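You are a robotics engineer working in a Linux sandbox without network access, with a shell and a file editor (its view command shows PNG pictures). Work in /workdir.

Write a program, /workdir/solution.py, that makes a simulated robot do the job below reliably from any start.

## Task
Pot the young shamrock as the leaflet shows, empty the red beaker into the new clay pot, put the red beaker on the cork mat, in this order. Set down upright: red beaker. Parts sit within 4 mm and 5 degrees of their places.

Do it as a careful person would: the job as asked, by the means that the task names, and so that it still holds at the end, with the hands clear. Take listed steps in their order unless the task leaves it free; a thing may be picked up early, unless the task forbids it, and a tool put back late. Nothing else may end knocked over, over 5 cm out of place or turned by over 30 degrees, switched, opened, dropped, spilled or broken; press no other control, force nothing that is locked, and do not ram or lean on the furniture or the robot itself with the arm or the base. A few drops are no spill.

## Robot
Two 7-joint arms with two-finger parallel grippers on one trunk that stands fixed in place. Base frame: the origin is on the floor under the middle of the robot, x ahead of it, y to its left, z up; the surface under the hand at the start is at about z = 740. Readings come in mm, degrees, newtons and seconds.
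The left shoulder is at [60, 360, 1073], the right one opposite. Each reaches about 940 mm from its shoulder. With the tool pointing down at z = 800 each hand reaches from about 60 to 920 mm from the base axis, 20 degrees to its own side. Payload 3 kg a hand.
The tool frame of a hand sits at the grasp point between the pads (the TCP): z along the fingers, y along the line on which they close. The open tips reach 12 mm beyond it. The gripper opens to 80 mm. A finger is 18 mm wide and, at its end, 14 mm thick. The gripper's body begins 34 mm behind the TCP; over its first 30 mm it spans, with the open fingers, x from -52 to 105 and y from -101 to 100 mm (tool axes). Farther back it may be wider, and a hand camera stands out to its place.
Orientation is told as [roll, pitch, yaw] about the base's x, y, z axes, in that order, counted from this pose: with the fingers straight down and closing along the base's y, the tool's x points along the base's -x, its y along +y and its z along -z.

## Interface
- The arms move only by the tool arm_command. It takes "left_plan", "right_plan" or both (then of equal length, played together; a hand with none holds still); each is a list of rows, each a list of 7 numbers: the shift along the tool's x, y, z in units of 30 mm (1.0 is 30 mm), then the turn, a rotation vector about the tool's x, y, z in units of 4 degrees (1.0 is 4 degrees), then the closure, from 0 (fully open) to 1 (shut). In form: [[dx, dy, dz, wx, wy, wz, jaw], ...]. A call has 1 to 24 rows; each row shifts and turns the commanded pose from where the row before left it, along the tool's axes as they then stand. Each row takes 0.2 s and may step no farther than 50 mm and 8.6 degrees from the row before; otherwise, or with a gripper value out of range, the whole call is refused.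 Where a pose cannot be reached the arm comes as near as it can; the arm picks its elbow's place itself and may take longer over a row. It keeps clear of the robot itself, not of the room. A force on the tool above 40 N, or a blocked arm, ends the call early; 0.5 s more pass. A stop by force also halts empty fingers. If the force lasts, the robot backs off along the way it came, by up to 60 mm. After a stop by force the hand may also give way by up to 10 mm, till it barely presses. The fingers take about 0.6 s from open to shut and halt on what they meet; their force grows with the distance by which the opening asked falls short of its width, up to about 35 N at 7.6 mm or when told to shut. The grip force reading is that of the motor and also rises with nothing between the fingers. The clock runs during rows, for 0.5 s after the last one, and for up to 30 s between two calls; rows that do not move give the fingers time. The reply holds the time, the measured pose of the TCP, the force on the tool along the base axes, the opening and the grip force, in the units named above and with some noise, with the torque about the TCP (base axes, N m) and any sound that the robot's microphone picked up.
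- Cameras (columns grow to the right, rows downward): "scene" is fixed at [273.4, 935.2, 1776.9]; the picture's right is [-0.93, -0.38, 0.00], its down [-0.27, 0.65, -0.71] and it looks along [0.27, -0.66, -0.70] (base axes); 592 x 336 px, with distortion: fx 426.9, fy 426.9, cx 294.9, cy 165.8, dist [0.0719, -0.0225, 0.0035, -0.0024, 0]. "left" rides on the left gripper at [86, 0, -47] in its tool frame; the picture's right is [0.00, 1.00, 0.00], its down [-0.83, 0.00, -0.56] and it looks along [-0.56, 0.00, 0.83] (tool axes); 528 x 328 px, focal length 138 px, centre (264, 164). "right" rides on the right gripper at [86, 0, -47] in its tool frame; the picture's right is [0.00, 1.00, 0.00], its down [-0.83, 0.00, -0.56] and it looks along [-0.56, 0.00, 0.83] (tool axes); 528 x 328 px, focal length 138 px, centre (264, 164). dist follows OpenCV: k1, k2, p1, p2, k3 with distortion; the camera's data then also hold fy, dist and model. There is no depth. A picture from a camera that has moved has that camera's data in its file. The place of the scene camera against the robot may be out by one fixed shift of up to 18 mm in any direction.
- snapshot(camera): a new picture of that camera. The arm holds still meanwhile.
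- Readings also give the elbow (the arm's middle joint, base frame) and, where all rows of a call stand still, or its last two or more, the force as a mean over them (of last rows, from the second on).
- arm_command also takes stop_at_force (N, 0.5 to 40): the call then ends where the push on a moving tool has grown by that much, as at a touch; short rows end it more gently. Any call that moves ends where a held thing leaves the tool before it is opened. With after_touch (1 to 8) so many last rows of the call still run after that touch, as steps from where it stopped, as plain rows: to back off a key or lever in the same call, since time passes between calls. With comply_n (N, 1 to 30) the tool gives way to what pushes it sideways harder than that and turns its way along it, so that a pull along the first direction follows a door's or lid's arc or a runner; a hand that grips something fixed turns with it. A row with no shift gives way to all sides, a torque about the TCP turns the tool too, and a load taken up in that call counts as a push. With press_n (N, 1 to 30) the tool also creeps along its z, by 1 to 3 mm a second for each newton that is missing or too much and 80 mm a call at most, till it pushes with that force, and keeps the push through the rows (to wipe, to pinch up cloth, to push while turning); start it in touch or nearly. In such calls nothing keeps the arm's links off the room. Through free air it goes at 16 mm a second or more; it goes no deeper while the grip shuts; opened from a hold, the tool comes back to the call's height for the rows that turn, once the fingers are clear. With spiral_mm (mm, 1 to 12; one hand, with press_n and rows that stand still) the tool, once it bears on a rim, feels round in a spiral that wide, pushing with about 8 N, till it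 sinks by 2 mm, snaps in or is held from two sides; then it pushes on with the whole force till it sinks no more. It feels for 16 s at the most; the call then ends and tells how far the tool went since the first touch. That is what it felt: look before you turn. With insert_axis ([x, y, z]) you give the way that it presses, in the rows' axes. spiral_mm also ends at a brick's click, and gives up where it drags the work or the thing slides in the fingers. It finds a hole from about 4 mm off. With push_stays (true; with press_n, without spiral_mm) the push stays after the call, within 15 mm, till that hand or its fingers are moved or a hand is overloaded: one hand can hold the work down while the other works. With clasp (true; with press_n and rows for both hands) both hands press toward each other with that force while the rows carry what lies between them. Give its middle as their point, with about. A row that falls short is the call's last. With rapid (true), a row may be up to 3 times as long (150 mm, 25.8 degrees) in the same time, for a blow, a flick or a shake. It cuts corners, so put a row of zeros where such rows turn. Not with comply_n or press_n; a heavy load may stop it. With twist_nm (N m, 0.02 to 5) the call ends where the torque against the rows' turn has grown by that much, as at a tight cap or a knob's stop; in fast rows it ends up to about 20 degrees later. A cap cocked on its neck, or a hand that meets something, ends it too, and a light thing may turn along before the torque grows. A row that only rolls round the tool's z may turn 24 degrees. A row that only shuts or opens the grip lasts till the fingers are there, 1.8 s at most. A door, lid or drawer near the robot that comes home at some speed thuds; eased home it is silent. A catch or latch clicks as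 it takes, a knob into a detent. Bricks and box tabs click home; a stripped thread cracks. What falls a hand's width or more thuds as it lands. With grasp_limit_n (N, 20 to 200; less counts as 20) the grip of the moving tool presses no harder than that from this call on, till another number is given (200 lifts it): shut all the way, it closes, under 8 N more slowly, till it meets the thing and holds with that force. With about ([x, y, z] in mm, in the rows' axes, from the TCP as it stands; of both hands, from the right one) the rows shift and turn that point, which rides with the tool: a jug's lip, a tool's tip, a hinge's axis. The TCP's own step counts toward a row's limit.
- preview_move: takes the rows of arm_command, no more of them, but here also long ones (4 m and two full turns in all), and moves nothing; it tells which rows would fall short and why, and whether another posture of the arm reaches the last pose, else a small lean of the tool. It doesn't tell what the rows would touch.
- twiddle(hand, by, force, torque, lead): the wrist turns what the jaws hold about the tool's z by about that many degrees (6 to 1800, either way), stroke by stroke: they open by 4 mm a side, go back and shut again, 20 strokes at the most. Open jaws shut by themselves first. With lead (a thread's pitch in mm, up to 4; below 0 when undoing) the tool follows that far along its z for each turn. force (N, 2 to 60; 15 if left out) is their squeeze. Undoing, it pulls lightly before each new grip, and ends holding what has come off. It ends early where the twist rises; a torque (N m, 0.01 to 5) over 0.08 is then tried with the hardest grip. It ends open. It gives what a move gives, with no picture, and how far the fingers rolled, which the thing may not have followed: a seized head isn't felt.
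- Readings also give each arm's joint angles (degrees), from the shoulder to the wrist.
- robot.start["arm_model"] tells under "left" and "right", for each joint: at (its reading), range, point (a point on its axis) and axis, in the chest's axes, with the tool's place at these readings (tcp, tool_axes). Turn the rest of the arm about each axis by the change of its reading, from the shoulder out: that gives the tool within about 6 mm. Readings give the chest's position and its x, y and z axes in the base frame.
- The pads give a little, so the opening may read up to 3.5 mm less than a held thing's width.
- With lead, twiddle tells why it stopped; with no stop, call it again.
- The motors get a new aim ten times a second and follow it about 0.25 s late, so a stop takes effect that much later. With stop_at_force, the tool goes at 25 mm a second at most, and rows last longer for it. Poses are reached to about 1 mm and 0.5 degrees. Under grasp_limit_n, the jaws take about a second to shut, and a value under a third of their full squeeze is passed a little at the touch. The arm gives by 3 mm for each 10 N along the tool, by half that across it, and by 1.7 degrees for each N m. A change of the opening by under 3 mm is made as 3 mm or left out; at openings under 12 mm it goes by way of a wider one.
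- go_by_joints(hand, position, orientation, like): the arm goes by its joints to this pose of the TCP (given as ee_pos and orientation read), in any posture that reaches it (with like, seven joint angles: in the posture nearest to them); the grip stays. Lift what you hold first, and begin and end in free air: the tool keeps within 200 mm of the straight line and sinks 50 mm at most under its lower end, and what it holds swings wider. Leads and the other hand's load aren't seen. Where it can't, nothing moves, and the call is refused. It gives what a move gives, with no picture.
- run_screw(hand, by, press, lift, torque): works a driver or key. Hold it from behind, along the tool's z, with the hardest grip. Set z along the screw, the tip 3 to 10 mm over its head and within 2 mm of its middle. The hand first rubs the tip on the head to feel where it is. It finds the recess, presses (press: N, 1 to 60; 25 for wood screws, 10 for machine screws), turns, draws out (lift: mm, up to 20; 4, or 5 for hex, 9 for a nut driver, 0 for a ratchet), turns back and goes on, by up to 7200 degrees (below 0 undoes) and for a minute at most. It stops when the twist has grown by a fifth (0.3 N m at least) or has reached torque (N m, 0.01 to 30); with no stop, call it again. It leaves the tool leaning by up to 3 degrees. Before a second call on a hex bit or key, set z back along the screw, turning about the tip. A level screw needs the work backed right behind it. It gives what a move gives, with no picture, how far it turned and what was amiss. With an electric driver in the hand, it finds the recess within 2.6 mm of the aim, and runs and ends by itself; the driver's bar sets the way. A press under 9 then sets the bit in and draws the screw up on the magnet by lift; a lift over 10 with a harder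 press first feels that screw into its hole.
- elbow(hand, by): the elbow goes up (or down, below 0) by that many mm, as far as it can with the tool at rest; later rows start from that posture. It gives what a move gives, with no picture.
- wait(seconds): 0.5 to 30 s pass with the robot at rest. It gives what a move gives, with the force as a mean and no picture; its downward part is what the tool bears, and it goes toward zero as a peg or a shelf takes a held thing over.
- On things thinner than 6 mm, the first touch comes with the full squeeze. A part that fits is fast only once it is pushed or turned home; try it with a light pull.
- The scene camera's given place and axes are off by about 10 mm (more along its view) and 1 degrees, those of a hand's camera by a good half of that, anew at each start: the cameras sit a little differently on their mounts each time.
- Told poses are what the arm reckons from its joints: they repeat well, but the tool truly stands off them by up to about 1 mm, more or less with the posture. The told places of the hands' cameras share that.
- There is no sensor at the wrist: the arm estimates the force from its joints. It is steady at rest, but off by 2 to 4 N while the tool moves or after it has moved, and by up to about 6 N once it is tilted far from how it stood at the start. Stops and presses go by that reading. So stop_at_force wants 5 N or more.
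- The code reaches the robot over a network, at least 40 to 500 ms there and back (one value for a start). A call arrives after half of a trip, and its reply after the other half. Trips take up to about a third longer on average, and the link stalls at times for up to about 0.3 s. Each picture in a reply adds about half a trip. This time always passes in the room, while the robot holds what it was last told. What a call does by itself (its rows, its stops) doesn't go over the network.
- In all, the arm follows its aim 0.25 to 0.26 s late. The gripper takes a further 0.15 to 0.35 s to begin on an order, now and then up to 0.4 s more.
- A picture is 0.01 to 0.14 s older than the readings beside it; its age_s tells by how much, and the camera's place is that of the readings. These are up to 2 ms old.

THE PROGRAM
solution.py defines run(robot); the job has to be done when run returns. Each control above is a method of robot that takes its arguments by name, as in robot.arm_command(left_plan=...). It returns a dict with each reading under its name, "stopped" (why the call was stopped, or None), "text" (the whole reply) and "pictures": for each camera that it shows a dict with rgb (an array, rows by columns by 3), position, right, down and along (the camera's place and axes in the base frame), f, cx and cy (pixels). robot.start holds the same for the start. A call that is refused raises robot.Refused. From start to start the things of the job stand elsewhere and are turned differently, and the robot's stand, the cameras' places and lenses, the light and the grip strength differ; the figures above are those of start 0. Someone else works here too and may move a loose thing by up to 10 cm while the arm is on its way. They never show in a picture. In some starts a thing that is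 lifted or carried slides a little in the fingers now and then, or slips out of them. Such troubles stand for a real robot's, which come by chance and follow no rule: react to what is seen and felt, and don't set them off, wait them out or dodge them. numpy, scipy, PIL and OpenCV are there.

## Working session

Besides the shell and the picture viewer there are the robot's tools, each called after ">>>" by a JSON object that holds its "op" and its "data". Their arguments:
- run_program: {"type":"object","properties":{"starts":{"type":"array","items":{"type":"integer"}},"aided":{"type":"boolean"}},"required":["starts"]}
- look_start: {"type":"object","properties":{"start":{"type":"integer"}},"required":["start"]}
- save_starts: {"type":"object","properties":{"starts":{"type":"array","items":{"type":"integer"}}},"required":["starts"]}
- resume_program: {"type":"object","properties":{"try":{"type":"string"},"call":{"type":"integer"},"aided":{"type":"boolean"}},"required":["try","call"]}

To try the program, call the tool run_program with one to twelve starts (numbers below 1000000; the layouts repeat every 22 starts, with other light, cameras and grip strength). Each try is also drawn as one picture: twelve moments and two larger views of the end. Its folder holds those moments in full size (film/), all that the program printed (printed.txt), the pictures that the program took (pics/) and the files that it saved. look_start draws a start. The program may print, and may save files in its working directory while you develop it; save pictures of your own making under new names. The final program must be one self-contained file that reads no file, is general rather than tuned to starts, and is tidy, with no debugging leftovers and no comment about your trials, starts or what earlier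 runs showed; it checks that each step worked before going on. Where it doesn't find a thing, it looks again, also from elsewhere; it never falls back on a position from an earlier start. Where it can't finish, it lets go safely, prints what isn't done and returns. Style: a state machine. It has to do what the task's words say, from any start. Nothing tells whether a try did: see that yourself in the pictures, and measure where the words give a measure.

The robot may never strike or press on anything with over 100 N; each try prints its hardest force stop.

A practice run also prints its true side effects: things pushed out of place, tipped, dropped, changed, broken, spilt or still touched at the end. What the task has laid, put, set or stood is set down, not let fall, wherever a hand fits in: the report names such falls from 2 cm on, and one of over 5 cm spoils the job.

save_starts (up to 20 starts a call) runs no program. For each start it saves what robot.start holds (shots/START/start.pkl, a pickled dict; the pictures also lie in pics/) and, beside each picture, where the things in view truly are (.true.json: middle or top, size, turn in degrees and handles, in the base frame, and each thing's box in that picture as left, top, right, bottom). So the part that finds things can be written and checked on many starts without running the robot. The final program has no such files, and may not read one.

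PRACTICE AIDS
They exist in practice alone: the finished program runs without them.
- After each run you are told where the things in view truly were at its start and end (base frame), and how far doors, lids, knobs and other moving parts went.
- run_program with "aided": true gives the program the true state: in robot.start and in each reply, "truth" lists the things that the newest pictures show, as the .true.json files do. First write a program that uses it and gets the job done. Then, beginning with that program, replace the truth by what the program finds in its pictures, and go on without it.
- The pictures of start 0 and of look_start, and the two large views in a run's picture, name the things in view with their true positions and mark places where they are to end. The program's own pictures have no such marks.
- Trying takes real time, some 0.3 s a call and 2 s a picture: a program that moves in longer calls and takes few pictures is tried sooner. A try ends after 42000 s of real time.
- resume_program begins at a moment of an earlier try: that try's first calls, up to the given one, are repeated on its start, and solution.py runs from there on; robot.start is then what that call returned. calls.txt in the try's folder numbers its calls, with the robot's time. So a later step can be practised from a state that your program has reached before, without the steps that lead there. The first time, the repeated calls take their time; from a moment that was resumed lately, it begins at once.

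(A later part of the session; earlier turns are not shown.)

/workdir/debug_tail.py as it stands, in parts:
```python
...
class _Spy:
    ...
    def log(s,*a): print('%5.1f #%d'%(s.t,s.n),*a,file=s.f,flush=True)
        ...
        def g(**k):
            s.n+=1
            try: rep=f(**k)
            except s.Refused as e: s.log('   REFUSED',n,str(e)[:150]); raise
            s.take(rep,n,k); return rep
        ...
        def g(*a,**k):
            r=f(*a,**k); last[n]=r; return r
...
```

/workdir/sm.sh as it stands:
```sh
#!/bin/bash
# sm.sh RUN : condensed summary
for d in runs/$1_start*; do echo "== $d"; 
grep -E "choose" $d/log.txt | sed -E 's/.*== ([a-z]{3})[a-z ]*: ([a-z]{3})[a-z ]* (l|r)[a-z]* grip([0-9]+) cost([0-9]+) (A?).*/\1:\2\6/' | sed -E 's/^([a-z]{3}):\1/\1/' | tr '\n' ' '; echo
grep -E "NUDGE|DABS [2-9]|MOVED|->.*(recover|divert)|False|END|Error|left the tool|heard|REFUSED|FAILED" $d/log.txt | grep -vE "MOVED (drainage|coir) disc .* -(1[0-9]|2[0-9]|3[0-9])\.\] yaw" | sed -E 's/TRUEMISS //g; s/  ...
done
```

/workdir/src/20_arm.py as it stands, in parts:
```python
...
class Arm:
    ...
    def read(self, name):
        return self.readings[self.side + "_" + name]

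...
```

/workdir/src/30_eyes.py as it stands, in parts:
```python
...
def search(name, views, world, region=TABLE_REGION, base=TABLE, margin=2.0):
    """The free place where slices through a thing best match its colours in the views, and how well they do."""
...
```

>>> {"op": "run_program", "data": {"starts": [341,342,343], "aided": true}}

```text
start 341: the program ran to its end; ended at 737 s after 383 calls; force stops 0; side effects: none; picture: runs/124_start341/film.png
truly, at the start (base frame, mm): wooden pot stand middle [816.0, -64.0, 750.0], turned -80.0 degrees; yellow name label middle [618.0, -166.0, 769.0], turned -115.0 degrees; glazed saucer middle [624.0, 146.0, 753.0], turned -173.0 degrees; new clay pot middle [834.0, 158.0, 783.0], turned -66.0 degrees; drainage disc middle [648.0, 360.0, 746.0], turned -155.0 degrees; coir disc middle [553.0, 382.0, 747.0], turned 111.0 degrees; young shamrock middle [774.0, -291.0, 763.0], turned 130.0 degrees; red beaker middle [779.0, -395.0, 810.0], turned 159.0 degrees; cork mat top [638.0, -369.0, 745.0], turned -94.0 degrees; second young leaf tuft middle [753.0, -309.0, 834.0], turned to 0.0 degrees (shut -45.0, open 60.0); first young leaf tuft middle [750.0, -275.0, 830.0], turned to 0.0 degrees (shut -45.0, open 60.0); third young leaf tuft middle [784.0, -315.0, 838.0], turned to 0.0 degrees (shut -45.0, open 60.0); fifth young leaf tuft middle [782.0, -265.0, 834.0], turned to 0.0 degrees (shut -45.0, open 60.0); fourth young leaf tuft middle [801.0, -290.0, 836.0], turned to 0.0 degrees (shut -45.0, open 60.0); cork mat middle [638.0, -369.0, 743.0], turned -94.0 degrees; little label block middle [618.0, -166.0, 750.0], turned -115.0 degrees
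truly, at the end (base frame, mm): wooden pot stand middle [790.0, -80.0, 750.0], turned -80.0 degrees; yellow name label middle [704.0, -94.0, 769.0], turned -81.0 degrees; glazed saucer middle [806.0, -78.0, 759.0], turned 164.0 degrees; new clay pot middle [806.0, -77.0, 795.0], turned -69.0 degrees; young shamrock middle [805.0, -75.0, 807.0], turned 140.0 degrees; red beaker middle [638.0, -368.0, 816.0], turned 135.0 degrees; cork mat top [638.0, -369.0, 745.0], turned -94.0 degrees; cork mat middle [638.0, -369.0, 743.0], turned -94.0 degrees
truly, parts that move: second young leaf tuft turns from -45 (shut) to 60 (open) degrees: 0 at the start, -18.6 to 0 on the way, -0.6 at the end; first young leaf tuft turns from -45 (shut) to 60 (open) degrees: 0 at the start, -2.4 to 0 on the way, -0.6 at the end; third young leaf tuft turns from -45 (shut) to 60 (open) degrees: 0 at the start, 0 to 0.1 on the way, 0 at the end; fifth young leaf tuft turns from -45 (shut) to 60 (open) degrees: 0 at the start, -36.1 to 0 on the way, -0.7 at the end; fourth young leaf tuft turns from -45 (shut) to 60 (open) degrees: 0 at the start, -0.1 to 0 on the way, -0.1 at the end

start 342: the program ran to its end; ended at 692 s after 312 calls; force stops 0; side effects: none; picture: runs/124_start342/film.png
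truly, at the start (base frame, mm): wooden pot stand middle [731.0, 28.0, 750.0], turned 70.0 degrees; yellow name label middle [681.0, -157.0, 769.0], turned -85.0 degrees; glazed saucer middle [685.0, 309.0, 753.0], turned -176.0 degrees; new clay pot middle [851.0, 290.0, 783.0], turned 89.0 degrees; drainage disc middle [594.0, 445.0, 746.0], turned -104.0 degrees; coir disc middle [731.0, 514.0, 747.0], turned -168.0 degrees; young shamrock middle [795.0, -197.0, 763.0], turned -58.0 degrees; red beaker middle [770.0, -323.0, 810.0], turned 75.0 degrees; cork mat top [619.0, -321.0, 745.0], turned 61.0 degrees; fourth young leaf tuft middle [768.0, -194.0, 836.0], turned to 0.0 degrees (shut -45.0, open 60.0); fifth young leaf tuft middle [784.0, -222.0, 834.0], turned to 0.0 degrees (shut -45.0, open 60.0); third young leaf tuft middle [788.0, -172.0, 838.0], turned to 0.0 degrees (shut -45.0, open 60.0); first young leaf tuft middle [817.0, -216.0, 830.0], turned to 0.0 degrees (shut -45.0, open 60.0); cork mat middle [619.0, -321.0, 743.0], turned 61.0 degrees; second young leaf tuft middle [818.0, -182.0, 834.0], turned to 0.0 degrees (shut -45.0, open 60.0); little label block middle [681.0, -157.0, 750.0], turned -85.0 degrees
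truly, at the end (base frame, mm): wooden pot stand middle [687.0, 27.0, 750.0], turned 57.0 degrees; yellow name label middle [761.0, -20.0, 769.0], turned 57.0 degrees; glazed saucer middle [674.0, 33.0, 759.0], turned 168.0 degrees; new clay pot middle [675.0, 36.0, 795.0], turned 39.0 degrees; coir disc middle [674.0, 37.0, 777.0], turned 116.0 degrees; young shamrock middle [674.0, 37.0, 807.0], turned -3.0 degrees; red beaker middle [620.0, -321.0, 816.0], turned 31.0 degrees; cork mat top [619.0, -321.0, 745.0], turned 61.0 degrees
truly, parts that move: fourth young leaf tuft turns from -45 (shut) to 60 (open) degrees: 0 at the start, -13.7 to 0 on the way, -0.6 at the end; fifth young leaf tuft turns from -45 (shut) to 60 (open) degrees: 0 at the start, 0 to 0 on the way, -0 at the end; third young leaf tuft turns from -45 (shut) to 60 (open) degrees: 0 at the start, -0.3 to 0.9 on the way, 0.4 at the end; first young leaf tuft turns from -45 (shut) to 60 (open) degrees: 0 at the start, -0.1 to 0 on the way, -0 at the end; second young leaf tuft turns from -45 (shut) to 60 (open) degrees: 0 at the start, -21.4 to 0 on the way, -0.7 at the end

start 343: the program ran to its end; ended at 555 s after 277 calls; force stops 0; side effects: none; picture: runs/124_start343/film.png
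truly, at the start (base frame, mm): wooden pot stand middle [805.0, -172.0, 750.0], turned -81.0 degrees; yellow name label middle [606.0, -288.0, 769.0], turned -100.0 degrees; glazed saucer middle [623.0, 104.0, 753.0], turned -31.0 degrees; new clay pot middle [827.0, 35.0, 783.0], turned -6.0 degrees; drainage disc middle [653.0, 277.0, 746.0], turned 17.0 degrees; coir disc middle [869.0, 287.0, 747.0], turned 35.0 degrees; young shamrock middle [762.0, -368.0, 763.0], turned -156.0 degrees; red beaker middle [850.0, -506.0, 810.0], turned 160.0 degrees; cork mat top [710.0, -528.0, 745.0], turned -115.0 degrees; little label block middle [606.0, -288.0, 750.0], turned -100.0 degrees; fifth young leaf tuft middle [739.0, -354.0, 834.0], turned to 0.0 degrees (shut -45.0, open 60.0)
truly, at the end (base frame, mm): wooden pot stand middle [805.0, -172.0, 750.0], turned -81.0 degrees; yellow name label middle [719.0, -185.0, 769.0], turned -81.0 degrees; glazed saucer middle [820.0, -169.0, 759.0], turned -52.0 degrees; new clay pot middle [821.0, -169.0, 795.0], turned -28.0 degrees; coir disc middle [821.0, -168.0, 777.0], turned -136.0 degrees; young shamrock middle [820.0, -170.0, 807.0], turned -145.0 degrees; red beaker middle [710.0, -528.0, 816.0], turned 119.0 degrees; cork mat top [710.0, -528.0, 745.0], turned -115.0 degrees
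truly, parts that move: fifth young leaf tuft turns from -45 (shut) to 60 (open) degrees: 0 at the start, -34.3 to 0 on the way, -0.5 at the end; first young leaf tuft turns from -45 (shut) to 60 (open) degrees: 0 at the start, -3.5 to 0 on the way, -0.4 at the end; fourth young leaf tuft turns from -45 (shut) to 60 (open) degrees: 0 at the start, 0 to 0 on the way, 0 at the end; third young leaf tuft turns from -45 (shut) to 60 (open) degrees: 0 at the start, -0.7 to 0 on the way, -0.7 at the end; second young leaf tuft turns from -45 (shut) to 60 (open) degrees: 0 at the start, -18.7 to 0 on the way, -0.5 at the end
```

```bash
cd /workdir; ./sm.sh 124 200
```

```text
== runs/124_start341
sau:staA sau pot draA dra dra:lab coiA coi coi:lab sha lab soi:bea 
299.0 #154    MOVED drainage disc [808.0, -77.0, 765.0] [-3.  0.  0.] yaw 0.0 tilt 0 arm_command tcp [11.  2. 44.] -> [ 6.  1. 44.]
302.8 #156 NUDGE drainage disc (0.2,2.2) z759 > (-0.3,-0.7) z759 way 4.1 az -95 divert (-0.2,0.3) z752
452.2 #237    MOVED coir disc [807.0, -79.0, 777.0] [-3.  3.  0.] yaw 0.0 tilt 0 arm_command tcp [ 6. -8. 45.] -> [ 4. -5. 44.]
456.3 #239 NUDGE coir disc (2.0,0.9) z771 > (-1.5,-1.5) z771 way 3.4 az 207 divert (-0.2,0.3) z752
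736.5 #383 END todo [] [] sauc (0.8,0.1) z746 pot (-0.2,0.3) z752 drai (-0.2,0.3) z759 coir (-1.3,-0.5) z771 sham (-2.3,-0.4) z784 labe (-1.1,0.4) z747 beak (-1.0,-0.1) z746
== runs/124_start342
sau:staA sau sau 175.8 #74 choose == saucer: PRESS (0s cpu) pot dra coi sha sha lab soi:bea 
121.8 #47    MOVED saucer [685.0, 309.0, 753.0] [  4. -58.   1.] yaw 2.0 tilt 0 arm_command tcp [-255.  171.  367.] -> [24. 85. 52.]
121.8 #48    MOVED saucer [689.0, 251.0, 754.0] [ 1. -7.  0.] yaw 0.0 tilt 0 snapshot tcp [ 20. 143.  52.] -> [-689. -251. -754.]
121.8 #48 confirm v18 saucer False s0.00/219 
121.8 #48 approach -> recover 
124.4 #49    MOVED saucer [690.0, 244.0, 754.0] [ 0. -8.  0.] yaw 0.0 tilt 0 arm_command tcp [ 19. 150.  52.] -> [ 23. 170.  92.]
692.2 #312 END todo [] [] sauc (-2.0,-1.8) z746 pot (1.0,-1.0) z752 drai (1.3,0.3) z759 coir (1.3,0.3) z771 sham (1.3,0.3) z784 labe (0.9,-0.2) z747 beak (0.5,-0.9) z746
== runs/124_start343
sau pot dra coiA coi sha lab soi:bea 
555.0 #277 END todo [] [] sauc (-0.6,-0.7) z746 pot (-0.5,0.3) z752 drai (-0.6,-0.7) z759 coir (-1.4,0.4) z771 sham (0.4,-0.9) z784 labe (-0.6,0.5) z747 beak (0.0,0.0) z746
```

>>> {"op": "run_program", "data": {"starts": [344,345,346,347,348,349,350,351], "aided": true}}

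```text
start 344: the program ran to its end; ended at 839 s after 397 calls; force stops 0; side effects: none; picture: runs/125_start344/film.png
truly, at the start (base frame, mm): wooden pot stand middle [766.0, -48.0, 750.0], turned -84.0 degrees; yellow name label middle [688.0, -228.0, 769.0], turned -119.0 degrees; glazed saucer middle [612.0, 168.0, 753.0], turned -167.0 degrees; new clay pot middle [809.0, 149.0, 783.0], turned -88.0 degrees; drainage disc middle [611.0, 332.0, 746.0], turned 127.0 degrees; coir disc middle [836.0, 313.0, 747.0], turned 22.0 degrees; young shamrock middle [822.0, -199.0, 763.0], turned 78.0 degrees; red beaker middle [800.0, -322.0, 810.0], turned 32.0 degrees; cork mat top [642.0, -393.0, 745.0], turned -178.0 degrees; little label block middle [688.0, -228.0, 750.0], turned -119.0 degrees; second young leaf tuft middle [795.0, -194.0, 834.0], turned to 0.0 degrees (shut -45.0, open 60.0); cork mat middle [642.0, -393.0, 743.0], turned -178.0 degrees; third young leaf tuft middle [809.0, -222.0, 838.0], turned to 0.0 degrees (shut -45.0, open 60.0)
truly, at the end (base frame, mm): wooden pot stand middle [766.0, -48.0, 750.0], turned -84.0 degrees; yellow name label middle [679.0, -57.0, 769.0], turned -84.0 degrees; glazed saucer middle [782.0, -46.0, 759.0], turned 170.0 degrees; new clay pot middle [782.0, -48.0, 795.0], turned -97.0 degrees; young shamrock middle [783.0, -47.0, 807.0], turned 80.0 degrees; red beaker middle [644.0, -395.0, 816.0], turned 28.0 degrees; cork mat top [642.0, -393.0, 745.0], turned -178.0 degrees; cork mat middle [642.0, -393.0, 743.0], turned -178.0 degrees
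truly, parts that move: second young leaf tuft turns from -45 (shut) to 60 (open) degrees: 0 at the start, -21.6 to 0 on the way, -0.6 at the end; third young leaf tuft turns from -45 (shut) to 60 (open) degrees: 0 at the start, -0.7 to 0.6 on the way, -0.7 at the end; first young leaf tuft turns from -45 (shut) to 60 (open) degrees: 0 at the start, -0.7 to 0 on the way, -0.6 at the end; fifth young leaf tuft turns from -45 (shut) to 60 (open) degrees: 0 at the start, 0 to 0 on the way, -0 at the end; fourth young leaf tuft turns from -45 (shut) to 60 (open) degrees: 0 at the start, -12.2 to 0 on the way, -0.5 at the end

start 345: the program ran to its end; ended at 212 s after 108 calls; force stops 0; side effects: none; picture: runs/125_start345/film.png
truly, at the start (base frame, mm): wooden pot stand middle [812.0, -82.0, 750.0], turned -110.0 degrees; yellow name label middle [609.0, -144.0, 769.0], turned -70.0 degrees; glazed saucer middle [604.0, 166.0, 753.0], turned 111.0 degrees; new clay pot middle [829.0, 148.0, 783.0], turned -73.0 degrees; drainage disc middle [755.0, 321.0, 746.0], turned 152.0 degrees; coir disc middle [630.0, 384.0, 747.0], turned 109.0 degrees; young shamrock middle [803.0, -316.0, 763.0], turned 89.0 degrees; red beaker middle [762.0, -401.0, 810.0], turned 75.0 degrees; cork mat top [651.0, -374.0, 745.0], turned -86.0 degrees; second young leaf tuft middle [775.0, -316.0, 834.0], turned to 0.0 degrees (shut -45.0, open 60.0); third young leaf tuft middle [795.0, -341.0, 838.0], turned to 0.0 degrees (shut -45.0, open 60.0); first young leaf tuft middle [795.0, -288.0, 830.0], turned to 0.0 degrees (shut -45.0, open 60.0); fifth young leaf tuft middle [826.0, -301.0, 834.0], turned to 0.0 degrees (shut -45.0, open 60.0); little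 label block middle [609.0, -144.0, 750.0], turned -70.0 degrees; cork mat middle [651.0, -374.0, 743.0], turned -86.0 degrees
truly, at the end (base frame, mm): wooden pot stand middle [786.0, -96.0, 750.0], turned -110.0 degrees; yellow name label middle [609.0, -144.0, 769.0], turned -70.0 degrees; glazed saucer middle [800.0, -102.0, 760.0], turned 93.0 degrees; new clay pot middle [903.0, 184.0, 798.0], turned 131.0 degrees; drainage disc middle [755.0, 321.0, 746.0], turned 152.0 degrees; coir disc middle [630.0, 384.0, 747.0], turned 109.0 degrees; young shamrock middle [803.0, -316.0, 763.0], turned 89.0 degrees; red beaker middle [762.0, -401.0, 810.0], turned 75.0 degrees; cork mat top [651.0, -374.0, 745.0], turned -86.0 degrees; cork mat middle [651.0, -374.0, 743.0], turned -86.0 degrees
truly, parts that move: second young leaf tuft turns from -45 (shut) to 60 (open) degrees: 0 at the start, 0 to 0 on the way, 0 at the end; third young leaf tuft turns from -45 (shut) to 60 (open) degrees: 0 at the start, 0 to 0 on the way, 0 at the end; first young leaf tuft turns from -45 (shut) to 60 (open) degrees: 0 at the start, 0 to 0 on the way, 0 at the end; fifth young leaf tuft turns from -45 (shut) to 60 (open) degrees: 0 at the start, 0 to 0 on the way, 0 at the end; fourth young leaf tuft turns from -45 (shut) to 60 (open) degrees: 0 at the start, 0 to 0 on the way, 0 at the end
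Stopped: cannot find the pot
pot: not done
drainage disc: not done
coir disc: not done
shamrock: not done
label: not done
soil: not done
beaker: not done

start 346: the program ran to its end; ended at 666 s after 358 calls; force stops 0; side effects: none; picture: runs/125_start346/film.png
truly, at the start (base frame, mm): wooden pot stand middle [788.0, -122.0, 750.0], turned -96.0 degrees; yellow name label middle [641.0, -301.0, 769.0], turned -118.0 degrees; glazed saucer middle [627.0, 153.0, 753.0], turned 59.0 degrees; new clay pot middle [835.0, 89.0, 783.0], turned -17.0 degrees; drainage disc middle [599.0, 312.0, 746.0], turned -96.0 degrees; coir disc middle [852.0, 261.0, 747.0], turned -57.0 degrees; young shamrock middle [611.0, -178.0, 763.0], turned -173.0 degrees; red beaker middle [862.0, -295.0, 810.0], turned -178.0 degrees; cork mat top [736.0, -461.0, 745.0], turned -151.0 degrees; second young leaf tuft middle [615.0, -205.0, 834.0], turned to 0.0 degrees (shut -45.0, open 60.0); first young leaf tuft middle [584.0, -189.0, 830.0], turned to 0.0 degrees (shut -45.0, open 60.0); third young leaf tuft middle [637.0, -182.0, 838.0], turned to 0.0 degrees (shut -45.0, open 60.0); fifth young leaf tuft middle [593.0, -157.0, 834.0], turned to 0.0 degrees (shut -45.0, open 60.0); fourth young leaf tuft middle [625.0, -155.0, 836.0], turned to 0.0 degrees (shut -45.0, open 60.0); little label block middle [641.0, -301.0, 750.0], turned -118.0 degrees
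truly, at the end (base frame, mm): wooden pot stand middle [788.0, -122.0, 750.0], turned -96.0 degrees; yellow name label middle [701.0, -112.0, 769.0], turned -96.0 degrees; glazed saucer middle [804.0, -123.0, 759.0], turned 38.0 degrees; new clay pot middle [805.0, -124.0, 795.0], turned -25.0 degrees; coir disc middle [802.0, -123.0, 777.0], turned 35.0 degrees; young shamrock middle [802.0, -123.0, 807.0], turned 140.0 degrees; red beaker middle [738.0, -461.0, 816.0], turned 64.0 degrees; cork mat top [736.0, -461.0, 745.0], turned -151.0 degrees
truly, parts that move: second young leaf tuft turns from -45 (shut) to 60 (open) degrees: 0 at the start, -17.6 to 0 on the way, -0.7 at the end; first young leaf tuft turns from -45 (shut) to 60 (open) degrees: 0 at the start, -1.6 to 0 on the way, -0.6 at the end; third young leaf tuft turns from -45 (shut) to 60 (open) degrees: 0 at the start, -0.4 to 0 on the way, -0.4 at the end; fifth young leaf tuft turns from -45 (shut) to 60 (open) degrees: 0 at the start, -30.1 to 0 on the way, -0.5 at the end; fourth young leaf tuft turns from -45 (shut) to 60 (open) degrees: 0 at the start, 0 to 0 on the way, -0 at the end

start 347: the program ran to its end; ended at 659 s after 366 calls; force stops 0; side effects: none; picture: runs/125_start347/film.png
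truly, at the start (base frame, mm): wooden pot stand middle [769.0, -23.0, 750.0], turned -91.0 degrees; yellow name label middle [627.0, -185.0, 769.0], turned -111.0 degrees; glazed saucer middle [648.0, 228.0, 753.0], turned -1.0 degrees; new clay pot middle [867.0, 312.0, 783.0], turned 82.0 degrees; drainage disc middle [642.0, 467.0, 746.0], turned -122.0 degrees; coir disc middle [774.0, 154.0, 747.0], turned -65.0 degrees; young shamrock middle [823.0, -156.0, 763.0], turned -2.0 degrees; red beaker middle [572.0, -20.0, 810.0], turned -14.0 degrees; cork mat top [729.0, -318.0, 745.0], turned 124.0 degrees; third young leaf tuft middle [799.0, -148.0, 838.0], turned to 0.0 degrees (shut -45.0, open 60.0); fourth young leaf tuft middle [807.0, -177.0, 836.0], turned to 0.0 degrees (shut -45.0, open 60.0); second young leaf tuft middle [824.0, -128.0, 834.0], turned to 0.0 degrees (shut -45.0, open 60.0); fifth young leaf tuft middle [838.0, -179.0, 834.0], turned to 0.0 degrees (shut -45.0, open 60.0); little label block middle [627.0, -185.0, 750.0], turned -111.0 degrees; first young leaf tuft middle [852.0, -149.0, 830.0], turned to 0.0 degrees (shut -45.0, open 60.0); cork mat middle [729.0, -318.0, 743.0], turned 124.0 degrees
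truly, at the end (base frame, mm): wooden pot stand middle [769.0, -23.0, 750.0], turned -91.0 degrees; yellow name label middle [681.0, -21.0, 769.0], turned -92.0 degrees; glazed saucer middle [786.0, -23.0, 759.0], turned -33.0 degrees; new clay pot middle [785.0, -23.0, 795.0], turned 64.0 degrees; young shamrock middle [785.0, -25.0, 807.0], turned 15.0 degrees; red beaker middle [731.0, -317.0, 816.0], turned -69.0 degrees; cork mat top [729.0, -318.0, 745.0], turned 124.0 degrees
truly, parts that move: third young leaf tuft turns from -45 (shut) to 60 (open) degrees: 0 at the start, -0.9 to 0.3 on the way, -0.6 at the end; fourth young leaf tuft turns from -45 (shut) to 60 (open) degrees: 0 at the start, -11.9 to 0 on the way, -0.7 at the end; second young leaf tuft turns from -45 (shut) to 60 (open) degrees: 0 at the start, -21.1 to 0 on the way, -0.4 at the end; fifth young leaf tuft turns from -45 (shut) to 60 (open) degrees: 0 at the start, 0 to 0 on the way, 0 at the end; first young leaf tuft turns from -45 (shut) to 60 (open) degrees: 0 at the start, 0 to 0 on the way, -0 at the end

start 348: the program ran to its end; ended at 624 s after 310 calls; force stops 0; side effects: none; picture: runs/125_start348/film.png
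truly, at the start (base frame, mm): wooden pot stand middle [814.0, -247.0, 750.0], turned -133.0 degrees; yellow name label middle [640.0, -245.0, 769.0], turned -90.0 degrees; glazed saucer middle [633.0, 99.0, 753.0], turned -139.0 degrees; new clay pot middle [841.0, 67.0, 783.0], turned 111.0 degrees; drainage disc middle [772.0, 415.0, 746.0], turned -7.0 degrees; coir disc middle [633.0, 260.0, 747.0], turned 78.0 degrees; young shamrock middle [563.0, -259.0, 763.0], turned -8.0 degrees; red beaker middle [588.0, -89.0, 810.0], turned -42.0 degrees; cork mat top [605.0, -371.0, 745.0], turned -87.0 degrees; third young leaf tuft middle [540.0, -249.0, 838.0], turned to 0.0 degrees (shut -45.0, open 60.0); fourth young leaf tuft middle [545.0, -279.0, 836.0], turned to 0.0 degrees (shut -45.0, open 60.0); fifth young leaf tuft middle [576.0, -284.0, 834.0], turned to 0.0 degrees (shut -45.0, open 60.0); second young leaf tuft middle [566.0, -232.0, 834.0], turned to 0.0 degrees (shut -45.0, open 60.0); first young leaf tuft middle [592.0, -255.0, 830.0], turned to 0.0 degrees (shut -45.0, open 60.0); little label block middle [640.0, -245.0, 750.0], turned -90.0 degrees
truly, at the end (base frame, mm): wooden pot stand middle [814.0, -247.0, 750.0], turned -133.0 degrees; yellow name label middle [750.0, -187.0, 769.0], turned -133.0 degrees; glazed saucer middle [826.0, -259.0, 759.0], turned -179.0 degrees; new clay pot middle [825.0, -260.0, 795.0], turned 81.0 degrees; drainage disc middle [826.0, -257.0, 765.0], turned -53.0 degrees; young shamrock middle [825.0, -258.0, 807.0], turned -97.0 degrees; red beaker middle [606.0, -372.0, 816.0], turned -55.0 degrees; cork mat top [605.0, -371.0, 745.0], turned -87.0 degrees; cork mat middle [605.0, -371.0, 743.0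], turned -87.0 degrees
truly, parts that move: third young leaf tuft turns from -45 (shut) to 60 (open) degrees: 0 at the start, -0.7 to 0 on the way, -0.7 at the end; fourth young leaf tuft turns from -45 (shut) to 60 (open) degrees: 0 at the start, 0 to 0 on the way, -0 at the end; fifth young leaf tuft turns from -45 (shut) to 60 (open) degrees: 0 at the start, -28.3 to 0 on the way, -0.5 at the end; second young leaf tuft turns from -45 (shut) to 60 (open) degrees: 0 at the start, -17.7 to 0 on the way, -0.6 at the end; first young leaf tuft turns from -45 (shut) to 60 (open) degrees: 0 at the start, -2 to 0 on the way, -0.5 at the end

start 349: the program ran to its end; ended at 722 s after 432 calls; force stops 0; side effects: none; picture: runs/125_start349/film.png
truly, at the start (base frame, mm): wooden pot stand middle [766.0, 30.0, 750.0], turned -2.0 degrees; yellow name label middle [616.0, -68.0, 769.0], turned -73.0 degrees; glazed saucer middle [581.0, 285.0, 753.0], turned -114.0 degrees; new clay pot middle [802.0, 271.0, 783.0], turned -66.0 degrees; drainage disc middle [566.0, 469.0, 746.0], turned 144.0 degrees; coir disc middle [919.0, 421.0, 747.0], turned 4.0 degrees; young shamrock middle [877.0, -241.0, 763.0], turned 70.0 degrees; red beaker middle [754.0, -204.0, 810.0], turned -40.0 degrees; cork mat top [777.0, -384.0, 745.0], turned -10.0 degrees; little label block middle [616.0, -68.0, 750.0], turned -73.0 degrees
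truly, at the end (base frame, mm): wooden pot stand middle [766.0, 30.0, 750.0], turned -2.0 degrees; yellow name label middle [763.0, -57.0, 769.0], turned -2.0 degrees; glazed saucer middle [767.0, 46.0, 759.0], turned -146.0 degrees; new clay pot middle [768.0, 46.0, 795.0], turned -73.0 degrees; young shamrock middle [768.0, 46.0, 807.0], turned 105.0 degrees; red beaker middle [778.0, -386.0, 816.0], turned -35.0 degrees; cork mat top [777.0, -384.0, 745.0], turned -10.0 degrees
truly, parts that move: second young leaf tuft turns from -45 (shut) to 60 (open) degrees: 0 at the start, -22 to 0 on the way, -0.5 at the end; first young leaf tuft turns from -45 (shut) to 60 (open) degrees: 0 at the start, -0.1 to 0.1 on the way, -0.1 at the end; third young leaf tuft turns from -45 (shut) to 60 (open) degrees: 0 at the start, -0.7 to 0.4 on the way, -0.7 at the end; fifth young leaf tuft turns from -45 (shut) to 60 (open) degrees: 0 at the start, 0 to 0 on the way, -0 at the end; fourth young leaf tuft turns from -45 (shut) to 60 (open) degrees: 0 at the start, -11.1 to 0 on the way, -0.4 at the end

start 350: the program ran to its end; ended at 1316 s after 590 calls; force stops 0; side effects: none; picture: runs/125_start350/film.png
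truly, at the start (base frame, mm): wooden pot stand middle [770.0, 21.0, 750.0], turned 105.0 degrees; yellow name label middle [630.0, -148.0, 769.0], turned -67.0 degrees; glazed saucer middle [631.0, 239.0, 753.0], turned 103.0 degrees; new clay pot middle [842.0, 262.0, 783.0], turned -101.0 degrees; drainage disc middle [567.0, 405.0, 746.0], turned 18.0 degrees; coir disc middle [695.0, 391.0, 747.0], turned -16.0 degrees; young shamrock middle [827.0, -150.0, 763.0], turned 113.0 degrees; red beaker middle [718.0, -236.0, 810.0], turned 0.0 degrees; cork mat top [608.0, -316.0, 745.0], turned -79.0 degrees; cork mat middle [608.0, -316.0, 743.0], turned -79.0 degrees; little label block middle [630.0, -148.0, 750.0], turned -67.0 degrees
truly, at the end (base frame, mm): wooden pot stand middle [733.0, 42.0, 750.0], turned 131.0 degrees; glazed saucer middle [720.0, 32.0, 759.0], turned 70.0 degrees; new clay pot middle [720.0, 31.0, 795.0], turned -90.0 degrees; young shamrock middle [725.0, 34.0, 807.0], turned 157.0 degrees; red beaker middle [608.0, -315.0, 816.0], turned -70.0 degrees; cork mat top [608.0, -316.0, 745.0], turned -79.0 degrees; cork mat middle [608.0, -316.0, 743.0], turned -79.0 degrees
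truly, parts that move: first young leaf tuft turns from -45 (shut) to 60 (open) degrees: 0 at the start, -1.6 to 0 on the way, -0.4 at the end; fifth young leaf tuft turns from -45 (shut) to 60 (open) degrees: 0 at the start, -34.7 to 0 on the way, -0.7 at the end; second young leaf tuft turns from -45 (shut) to 60 (open) degrees: 0 at the start, -18 to 0 on the way, -0.4 at the end; third young leaf tuft turns from -45 (shut) to 60 (open) degrees: 0 at the start, -0.1 to 0 on the way, -0.1 at the end; fourth young leaf tuft turns from -45 (shut) to 60 (open) degrees: 0 at the start, -0.7 to 0 on the way, -0.7 at the end
coir disc: 13 mm off its place

start 351: the program ran to its end; ended at 679 s after 325 calls; force stops 0; side effects: none; picture: runs/125_start351/film.png
truly, at the start (base frame, mm): wooden pot stand middle [764.0, -71.0, 750.0], turned -89.0 degrees; yellow name label middle [631.0, -218.0, 769.0], turned -63.0 degrees; glazed saucer middle [657.0, 156.0, 753.0], turned -86.0 degrees; new clay pot middle [839.0, 197.0, 783.0], turned -105.0 degrees; drainage disc middle [592.0, 296.0, 746.0], turned 154.0 degrees; coir disc middle [905.0, 375.0, 747.0], turned -97.0 degrees; young shamrock middle [779.0, -325.0, 763.0], turned -88.0 degrees; red beaker middle [744.0, -236.0, 810.0], turned -176.0 degrees; cork mat top [597.0, -356.0, 745.0], turned 6.0 degrees; fourth young leaf tuft middle [757.0, -309.0, 836.0], turned to 0.0 degrees (shut -45.0, open 60.0); fifth young leaf tuft middle [757.0, -341.0, 834.0], turned to 0.0 degrees (shut -45.0, open 60.0)
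truly, at the end (base frame, mm): wooden pot stand middle [764.0, -71.0, 750.0], turned -89.0 degrees; yellow name label middle [677.0, -72.0, 769.0], turned -89.0 degrees; glazed saucer middle [780.0, -70.0, 759.0], turned -130.0 degrees; new clay pot middle [780.0, -71.0, 795.0], turned -122.0 degrees; young shamrock middle [778.0, -71.0, 807.0], turned -84.0 degrees; red beaker middle [597.0, -356.0, 816.0], turned 26.0 degrees; cork mat top [597.0, -356.0, 745.0], turned 6.0 degrees; cork mat middle [597.0, -356.0, 743.0], turned 6.0 degrees
truly, parts that move: fourth young leaf tuft turns from -45 (shut) to 60 (open) degrees: 0 at the start, 0 to 0 on the way, -0 at the end; fifth young leaf tuft turns from -45 (shut) to 60 (open) degrees: 0 at the start, -28.6 to 0 on the way, -0.7 at the end; third young leaf tuft turns from -45 (shut) to 60 (open) degrees: 0 at the start, 0 to 0 on the way, -0 at the end; second young leaf tuft turns from -45 (shut) to 60 (open) degrees: 0 at the start, -18.1 to 0 on the way, -0.6 at the end; first young leaf tuft turns from -45 (shut) to 60 (open) degrees: 0 at the start, -3.2 to 0 on the way, -0.7 at the end
```

```bash
cd /workdir; for n in 344 346 347 348 349 351; do grep END runs/125_start$n/log.txt | cut -c1-220; done; echo; tail -n +24 runs/125_start345/log.txt | cut -c1-170
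```

```text
838.9 #397 END todo [] [] sauc (-0.3,0.1) z746 tilt0 pot (1.7,-0.1) z752 tilt0 drai (-0.4,-0.9) z759 tilt0 coir (0.8,1.0) z771 tilt0 sham (0.8,1.0) z784 tilt0 labe (-0.1,0.0) z747 tilt0 beak (-1.9,2.1) z746 tilt0
665.8 #358 END todo [] [] sauc (-0.7,0.0) z746 tilt0 pot (0.2,1.1) z752 tilt0 drai (-1.6,-1.1) z759 tilt0 coir (-0.5,-2.0) z771 tilt0 sham (-0.5,-2.0) z784 tilt0 labe (-0.9,-0.1) z747 tilt0 beak (-1.7,1.0) z746 tilt0
658.8 #366 END todo [] [] sauc (-0.3,1.0) z746 tilt0 pot (-0.3,-0.0) z752 tilt0 drai (0.7,1.0) z759 tilt0 coir (0.7,0.0) z771 tilt0 sham (1.7,0.0) z784 tilt0 labe (-0.5,-0.5) z747 tilt0 beak (-0.3,-2.2) z746 tilt0
624.2 #310 END todo [] [] sauc (0.6,1.0) z746 tilt0 pot (2.0,0.9) z752 tilt0 drai (-0.9,-0.4) z759 tilt0 coir (0.6,1.0) z771 tilt0 sham (0.5,-0.5) z784 tilt0 labe (-0.2,-0.2) z747 tilt0 beak (1.1,0.9) z746 tilt0
721.9 #432 END todo [] [] sauc (0.4,0.0) z746 tilt0 pot (1.4,0.1) z752 tilt0 drai (1.5,-0.9) z759 tilt0 coir (1.5,-0.9) z771 tilt0 sham (1.4,0.1) z784 tilt0 labe (0.0,0.4) z747 tilt0 beak (1.3,-1.8) z746 tilt0
678.4 #325 END todo [] [] sauc (-0.7,0.0) z746 tilt0 pot (0.3,-0.0) z752 tilt0 drai (1.3,1.0) z759 tilt0 coir (1.3,-0.0) z771 tilt0 sham (0.2,-2.0) z784 tilt0 labe (-0.5,0.5) z747 tilt0 beak (0.0,0.0) z746 tilt0

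132.0 #65 examine v23 saucer True s1.00/218 e(0.4,-1.7,-0.9) 
132.0 #65 SEEN saucer 0.8 seen (0.8,-0.0) TRUEMISS (0.8,-0.8) z746 tilt0 yaw -110
132.0 #65 choose == pot: pot left grip1 cost3  (0s cpu)
142.4 #69 confirm v24 pot True s0.96/243 e(0.1,-0.2,-0.3) 
145.4 #71 confirm v25 pot True s0.90/242 e(0.2,-0.6,-0.3) 
147.6 #73 confirm v26 pot True s0.84/247 e(0.0,-0.7,-0.3) 
152.5 #77 weigh_up v27 True o5.8 priore(0.8,-1.4,0.1) s0.90/225 e(0.9,-0.1,0.9 t1/0) 
152.5 #77 grasp open 5.8 -> carry intool [-1.3  1.2  0.2] 
155.4 #78    STOP arm_command stopped in row 9 (left hand): the held thing left the tool; the commanded pose is now the 
155.4 #78 carry -> recover 
156.7 #79    MOVED pot [856.0, 63.0, 798.0] [40. 71.  0.] yaw -8.0 tilt 72 arm_command tcp [-99. -62.  83.] -> [-99. -62.  83.]
158.9 #80    MOVED pot [896.0, 134.0, 798.0] [ 7. 50.  0.] yaw 262.0 tilt 72 arm_command tcp [-139. -133.   83.] -> [-142. -129.  128.]
167.5 #84 find v29 pot False 0.03 s0.17/334 e(-173.7,-229.9,17.0 t0/72) 
167.5 #84 find v29 pot False 0.38 s0.33/357 e(14.5,-15.6,-15.3 t0/72) 
206.9 #106 find v39 pot False 0.48 s0.41/728 e(20.5,-2.0,-15.3 t0/72) 
206.9 #106 seek v39 pot False e(-95.3,-226.6,17.0 t0/72) 
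212.2 #108 END todo ['pot', 'drainage disc', 'coir disc', 'shamrock', 'label', 'soil', 'soil', 'beaker'] [] sauc (0.8,-0.8) z746 tilt0 pot (-303.1,-1.8) z699 tilt72 drai 
```

```bash
cd /workdir; grep -E "choose|NUDGE|SEEN|DABS|MOVED|->.*(recover|divert)|False|END|STOP|REL|TEXT" runs/125_start350/log.txt | sed -E 's/TRUEMISS //g; s/ tilt0//g' | cut -c1-150 | sed -n '12,75p'
```

```text
251.4 #108 SEEN drainage disc 2.5 seen (1.8,2.0) (2.3,1.9) z759 yaw 131
251.4 #108 choose == coir disc: coir disc left grip1 cost5  (3s cpu)
287.8 #125    STOP arm_command stopped in row 5 (left hand): the held thing left the tool; the commanded pose is now the 
287.8 #125 set_down -> recover goal z783 (1.4,-15.9) z771 tilt1 
296.6 #130 SEEN coir disc 15.8 seen (1.7,-14.8) (2.1,-15.1) z771 yaw 131
296.6 #130 choose == coir disc: label left grip3 cost9  (0s cpu)
341.0 #149    MOVED drainage disc [717.0, 31.0, 765.0] [-3. -3.  0.] yaw 1.0 tilt 0 arm_command tcp [16. 12. 51.] -> [12.  9. 51.]
341.0 #149    MOVED coir disc [733.0, 44.0, 781.0] [-4. -3.  0.] yaw 1.0 tilt 22 arm_command tcp [ 0. -1. 35.] -> [-4. -4. 35.]
345.7 #151 NUDGE coir disc (2.1,-15.1) z771 > (1.8,-10.9) z771 way 16.8 az -267 divert (0.2,1.0) z752
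363.8 #157 DABS 1 [0.1 0.4] tilt 1
370.0 #160 REL labe g3 o55.4 t0 -0.2 0.0 0.3 > 0.7 0.4 0.3
381.6 #167 SEEN coir disc 11.5 seen (1.4,-10.4) (1.8,-10.9) z771 yaw 131
381.6 #167 choose == coir disc: label left grip5 cost9  (0s cpu)
428.6 #188 NUDGE coir disc (1.8,-10.9) z771 > (1.2,-13.1) z765 tilt15 way 12.4 az -268 divert (0.2,1.0) z752
445.9 #194 DABS 1 [-0.5  1.1] tilt 1
451.5 #197 REL labe g5 o55.1 t0 0.0 0.9 0.3 > 1.0 1.3 0.3
463.1 #204 SEEN coir disc 13.2 seen (1.5,-12.0) (1.2,-13.1) z765 tilt15 yaw 131
463.1 #204 choose == coir disc: label left grip3 cost9  (0s cpu)
509.8 #225 NUDGE coir disc (1.2,-13.1) z765 tilt15 > (1.2,-13.1) z765 tilt14 way 14.3 az -268 divert (0.2,1.0) z752
527.6 #231 DABS 1 [ 0.1 -0. ] tilt 0
533.0 #234 REL labe g3 o55.4 t0 1.2 0.0 0.3 > 1.2 0.0 0.3
544.4 #241 SEEN coir disc 13.0 seen (1.2,-11.9) (1.2,-13.1) z765 tilt14 yaw 131
544.4 #241 choose == coir disc: label left grip3 cost9  (0s cpu)
590.7 #262 NUDGE coir disc (1.2,-13.1) z765 tilt14 > (1.8,-10.9) z771 way 14.0 az -269 divert (0.2,1.0) z752
608.4 #268 DABS 1 [ 0.3 -0.3] tilt 0
613.9 #271 REL labe g3 o55.4 t0 1.9 0.3 0.3 > 1.9 0.3 0.3
625.4 #278 SEEN coir disc 11.5 seen (1.2,-10.3) (1.8,-10.9) z771 yaw 131
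625.4 #278 choose == coir disc: label left grip3 cost9  (1s cpu)
672.5 #299 NUDGE coir disc (1.8,-10.9) z771 > (1.2,-13.1) z766 tilt13 way 12.5 az -269 divert (0.2,1.0) z752
690.3 #305 DABS 1 [0.2 0.1] tilt 0
695.9 #308 REL labe g3 o55.4 t0 1.0 0.7 0.3 > 1.0 0.7 0.3
707.3 #315 SEEN coir disc 13.1 seen (1.1,-11.9) (1.2,-13.1) z766 tilt13 yaw 131
707.3 #315 choose == shamrock: shamrock right grip0 cost4  (0s cpu)
750.9 #336 REL sham g0 o34.6 t3 -0.0 -1.7 1.0 > -0.2 -2.7 0.0
756.7 #338 SEEN shamrock 2.9 seen (-0.8,-1.1) (-0.2,-2.5) z784 yaw 131
756.7 #338 choose == shamrock: shamrock right grip0 cost3  (0s cpu)
796.8 #360 REL sham g0 o33.8 t1 0.3 0.2 0.0 > 1.0 -1.0 0.0
802.2 #362 SEEN shamrock 1.4 seen (1.3,-2.3) (1.9,-3.1) z784 yaw 131
802.2 #362 choose == label: label left grip4 cost13  (0s cpu)
855.6 #386 DABS 1 [ 0.3 -0. ] tilt 1
861.6 #389 REL labe g4 o54.7 t1 0.7 0.2 0.3 > -0.0 -0.5 0.3
872.1 #394 SEEN label 0.5 seen (-0.4,0.4) (-0.3,0.3) z747 yaw 131
872.1 #394 choose == soil: beaker right grip0 cost8  (10s cpu)
919.9 #416 carry -> divert 
928.7 #421    MOVED beaker [761.0, -280.0, 816.0] [ 1. 10. -6.] yaw -5.0 tilt 0 arm_command tcp [ -2.   1. -12.] -> [ -2.   1. -12.]
930.1 #422    MOVED beaker [762.0, -270.0, 810.0] [-4. -8.  0.] yaw 0.0 tilt 0 arm_command tcp [-2. -9. -6.] -> [-3. -9. -6.]
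937.0 #426 REL beak g0 o53.6 t2 0.9 -0.5 6.1 > -2.7 -0.7 0.1
947.0 #431 choose == soil: beaker right grip0 cost9  (4s cpu)
1037.5 #466 carry -> divert 
1051.4 #472    MOVED beaker [579.0, -41.0, 817.0] [-9. -4. -7.] yaw -2.0 tilt 0 arm_command tcp [ -2.   1. -12.] -> [ -2.   1. -12.]
1052.9 #473    MOVED beaker [570.0, -45.0, 810.0] [3. 5. 0.] yaw 1.0 tilt 0 arm_command tcp [ 8.  5. -5.] -> [ 8.  5. -5.]
1059.9 #477 REL beak g0 o52.6 t2 -0.4 1.4 7.1 > -6.1 3.5 0.1
1069.3 #482 choose == soil: beaker left grip0 cost6  (5s cpu)
1210.5 #533    MOVED beaker [611.0, -316.0, 817.0] [ 4. -2. -1.] yaw 0.0 tilt 0 arm_command tcp [ -3.   0. -15.] -> [ -4.   1. -17.]
1219.2 #538 REL beak g0 o52.6 t3 1.4 -0.7 2.1 > 5.9 -0.2 1.1
1229.5 #543 SEEN beaker 6.1  (3.3,6.5) z746 yaw 131
1229.5 #543 choose == beaker: beaker right grip0 cost3  (0s cpu)
1272.6 #569    STOP arm_command stopped in row 7 (right hand): the force on the tool changed by as much as was asked; the 
1282.3 #575 REL beak g0 o52.6 t0 1.4 -0.6 1.1 > 1.4 -0.6 1.1
1291.3 #580 SEEN beaker 1.7  (-1.0,0.2) z746 yaw 131
1315.7 #590 END todo [] ['coir disc: 13 mm off its place'] sauc (1.0,0.4) z746 pot (0.2,1.0) z752 drai (1.7,10.3) z759 coir (1.1,-11.7) z771 sham (-0.
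```

```bash
cd /workdir; cat > /tmp/so.py <<'EOF'
import re,glob
tot=0; seen=set()
for d in sorted(glob.glob('/workdir/runs/*/log.txt')):
    r=d.split('/')[-2]; L=open(d).read().split('\n')
    if not any('survey' in l for l in L[:40]) or int(r[:3])<40: continue
    n=sum('grasp open' in l for l in L); tot+=1; seen.add(r[9:])
    for i,l in enumerate(L):
        if 'left the tool' in l:
            ch=[x for x in L[:i] if '==' in x][-1]; j=max(k for k in range(i) if '==' in L[k]); g=[x for x in L[j:i] if 'grasp open' in x]
            t=float(l.split()[0]); st=next((x.split()[2] for x in L[i+1:i+4] if '-> recover' in x),'?')
            end=[x for x in L if 'END' in x]; k=sum('grasp open' in x for x in L[:i])
            print(r[:3],r[9:],re.search(r'== [a-z ]+: ([a-z ]+) (left|right)',ch).group(1),'grasp#%d'%k,'A' if 'ASIDE' in ch else '',st,'%.0fs'%(t-float(g[0].split()[0])) if g else 'lift',re.search(r'row \d+',l).group(0),'| END',re.search(r'todo (\[.*?\] \[.*?\])',end[0]).group(1)[:40] if end else '')
print(tot,len(seen))
EOF
python3 /tmp/so.py; python3 show.py cols=3 k=1 125_start345 27 28 29 >/dev/null 2>&1
```

```text
042 4 shamrock grasp#12  carry 2s row 3 | END ['shamrock', 'label', 'soil', 'beaker'] 
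044 6 drainage disc grasp#4  set_down 8s row 16 | END [] []
052 10 shamrock grasp#5  grasp lift row 5 | END [] []
085 6 coir disc grasp#5  carry 3s row 10 | END [] ['coir disc: 5 mm off its place']
087 10 saucer grasp#1  carry 3s row 7 | END [] []
087 10 shamrock grasp#8  carry 3s row 5 | END [] []
095 241 saucer grasp#1  carry 2s row 6 | END [] []
095 241 drainage disc grasp#4  carry 2s row 5 | END [] []
106 2 coir disc grasp#5  carry 6s row 9 | END ['coir disc', 'shamrock', 'label', 'soil
106 6 stand grasp#1 A carry 1s row 3 | END ['drainage disc', 'coir disc', 'shamrock
109 313 coir disc grasp#7  carry 4s row 10 | END [] []
109 319 pot grasp#3  carry 2s row 7 | END [] []
109 319 pot grasp#4  carry 3s row 12 | END [] []
112 313 drainage disc grasp#5  carry 5s row 15 | END [] []
112 317 shamrock grasp#7  carry 2s row 6 | END [] []
112 322 drainage disc grasp#3  carry 3s row 11 | END [] []
112 322 coir disc grasp#5  carry 2s row 6 | END [] []
113 328 stand grasp#0 A grasp lift row 5 | END [] []
120 334 drainage disc grasp#3  carry 5s row 18 | END [] []
125 345 pot grasp#3  carry 3s row 9 | END ['pot', 'drainage disc', 'coir disc', 's
125 350 coir disc grasp#5  set_down 9s row 5 | END [] ['coir disc: 13 mm off its place']
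112 72
```

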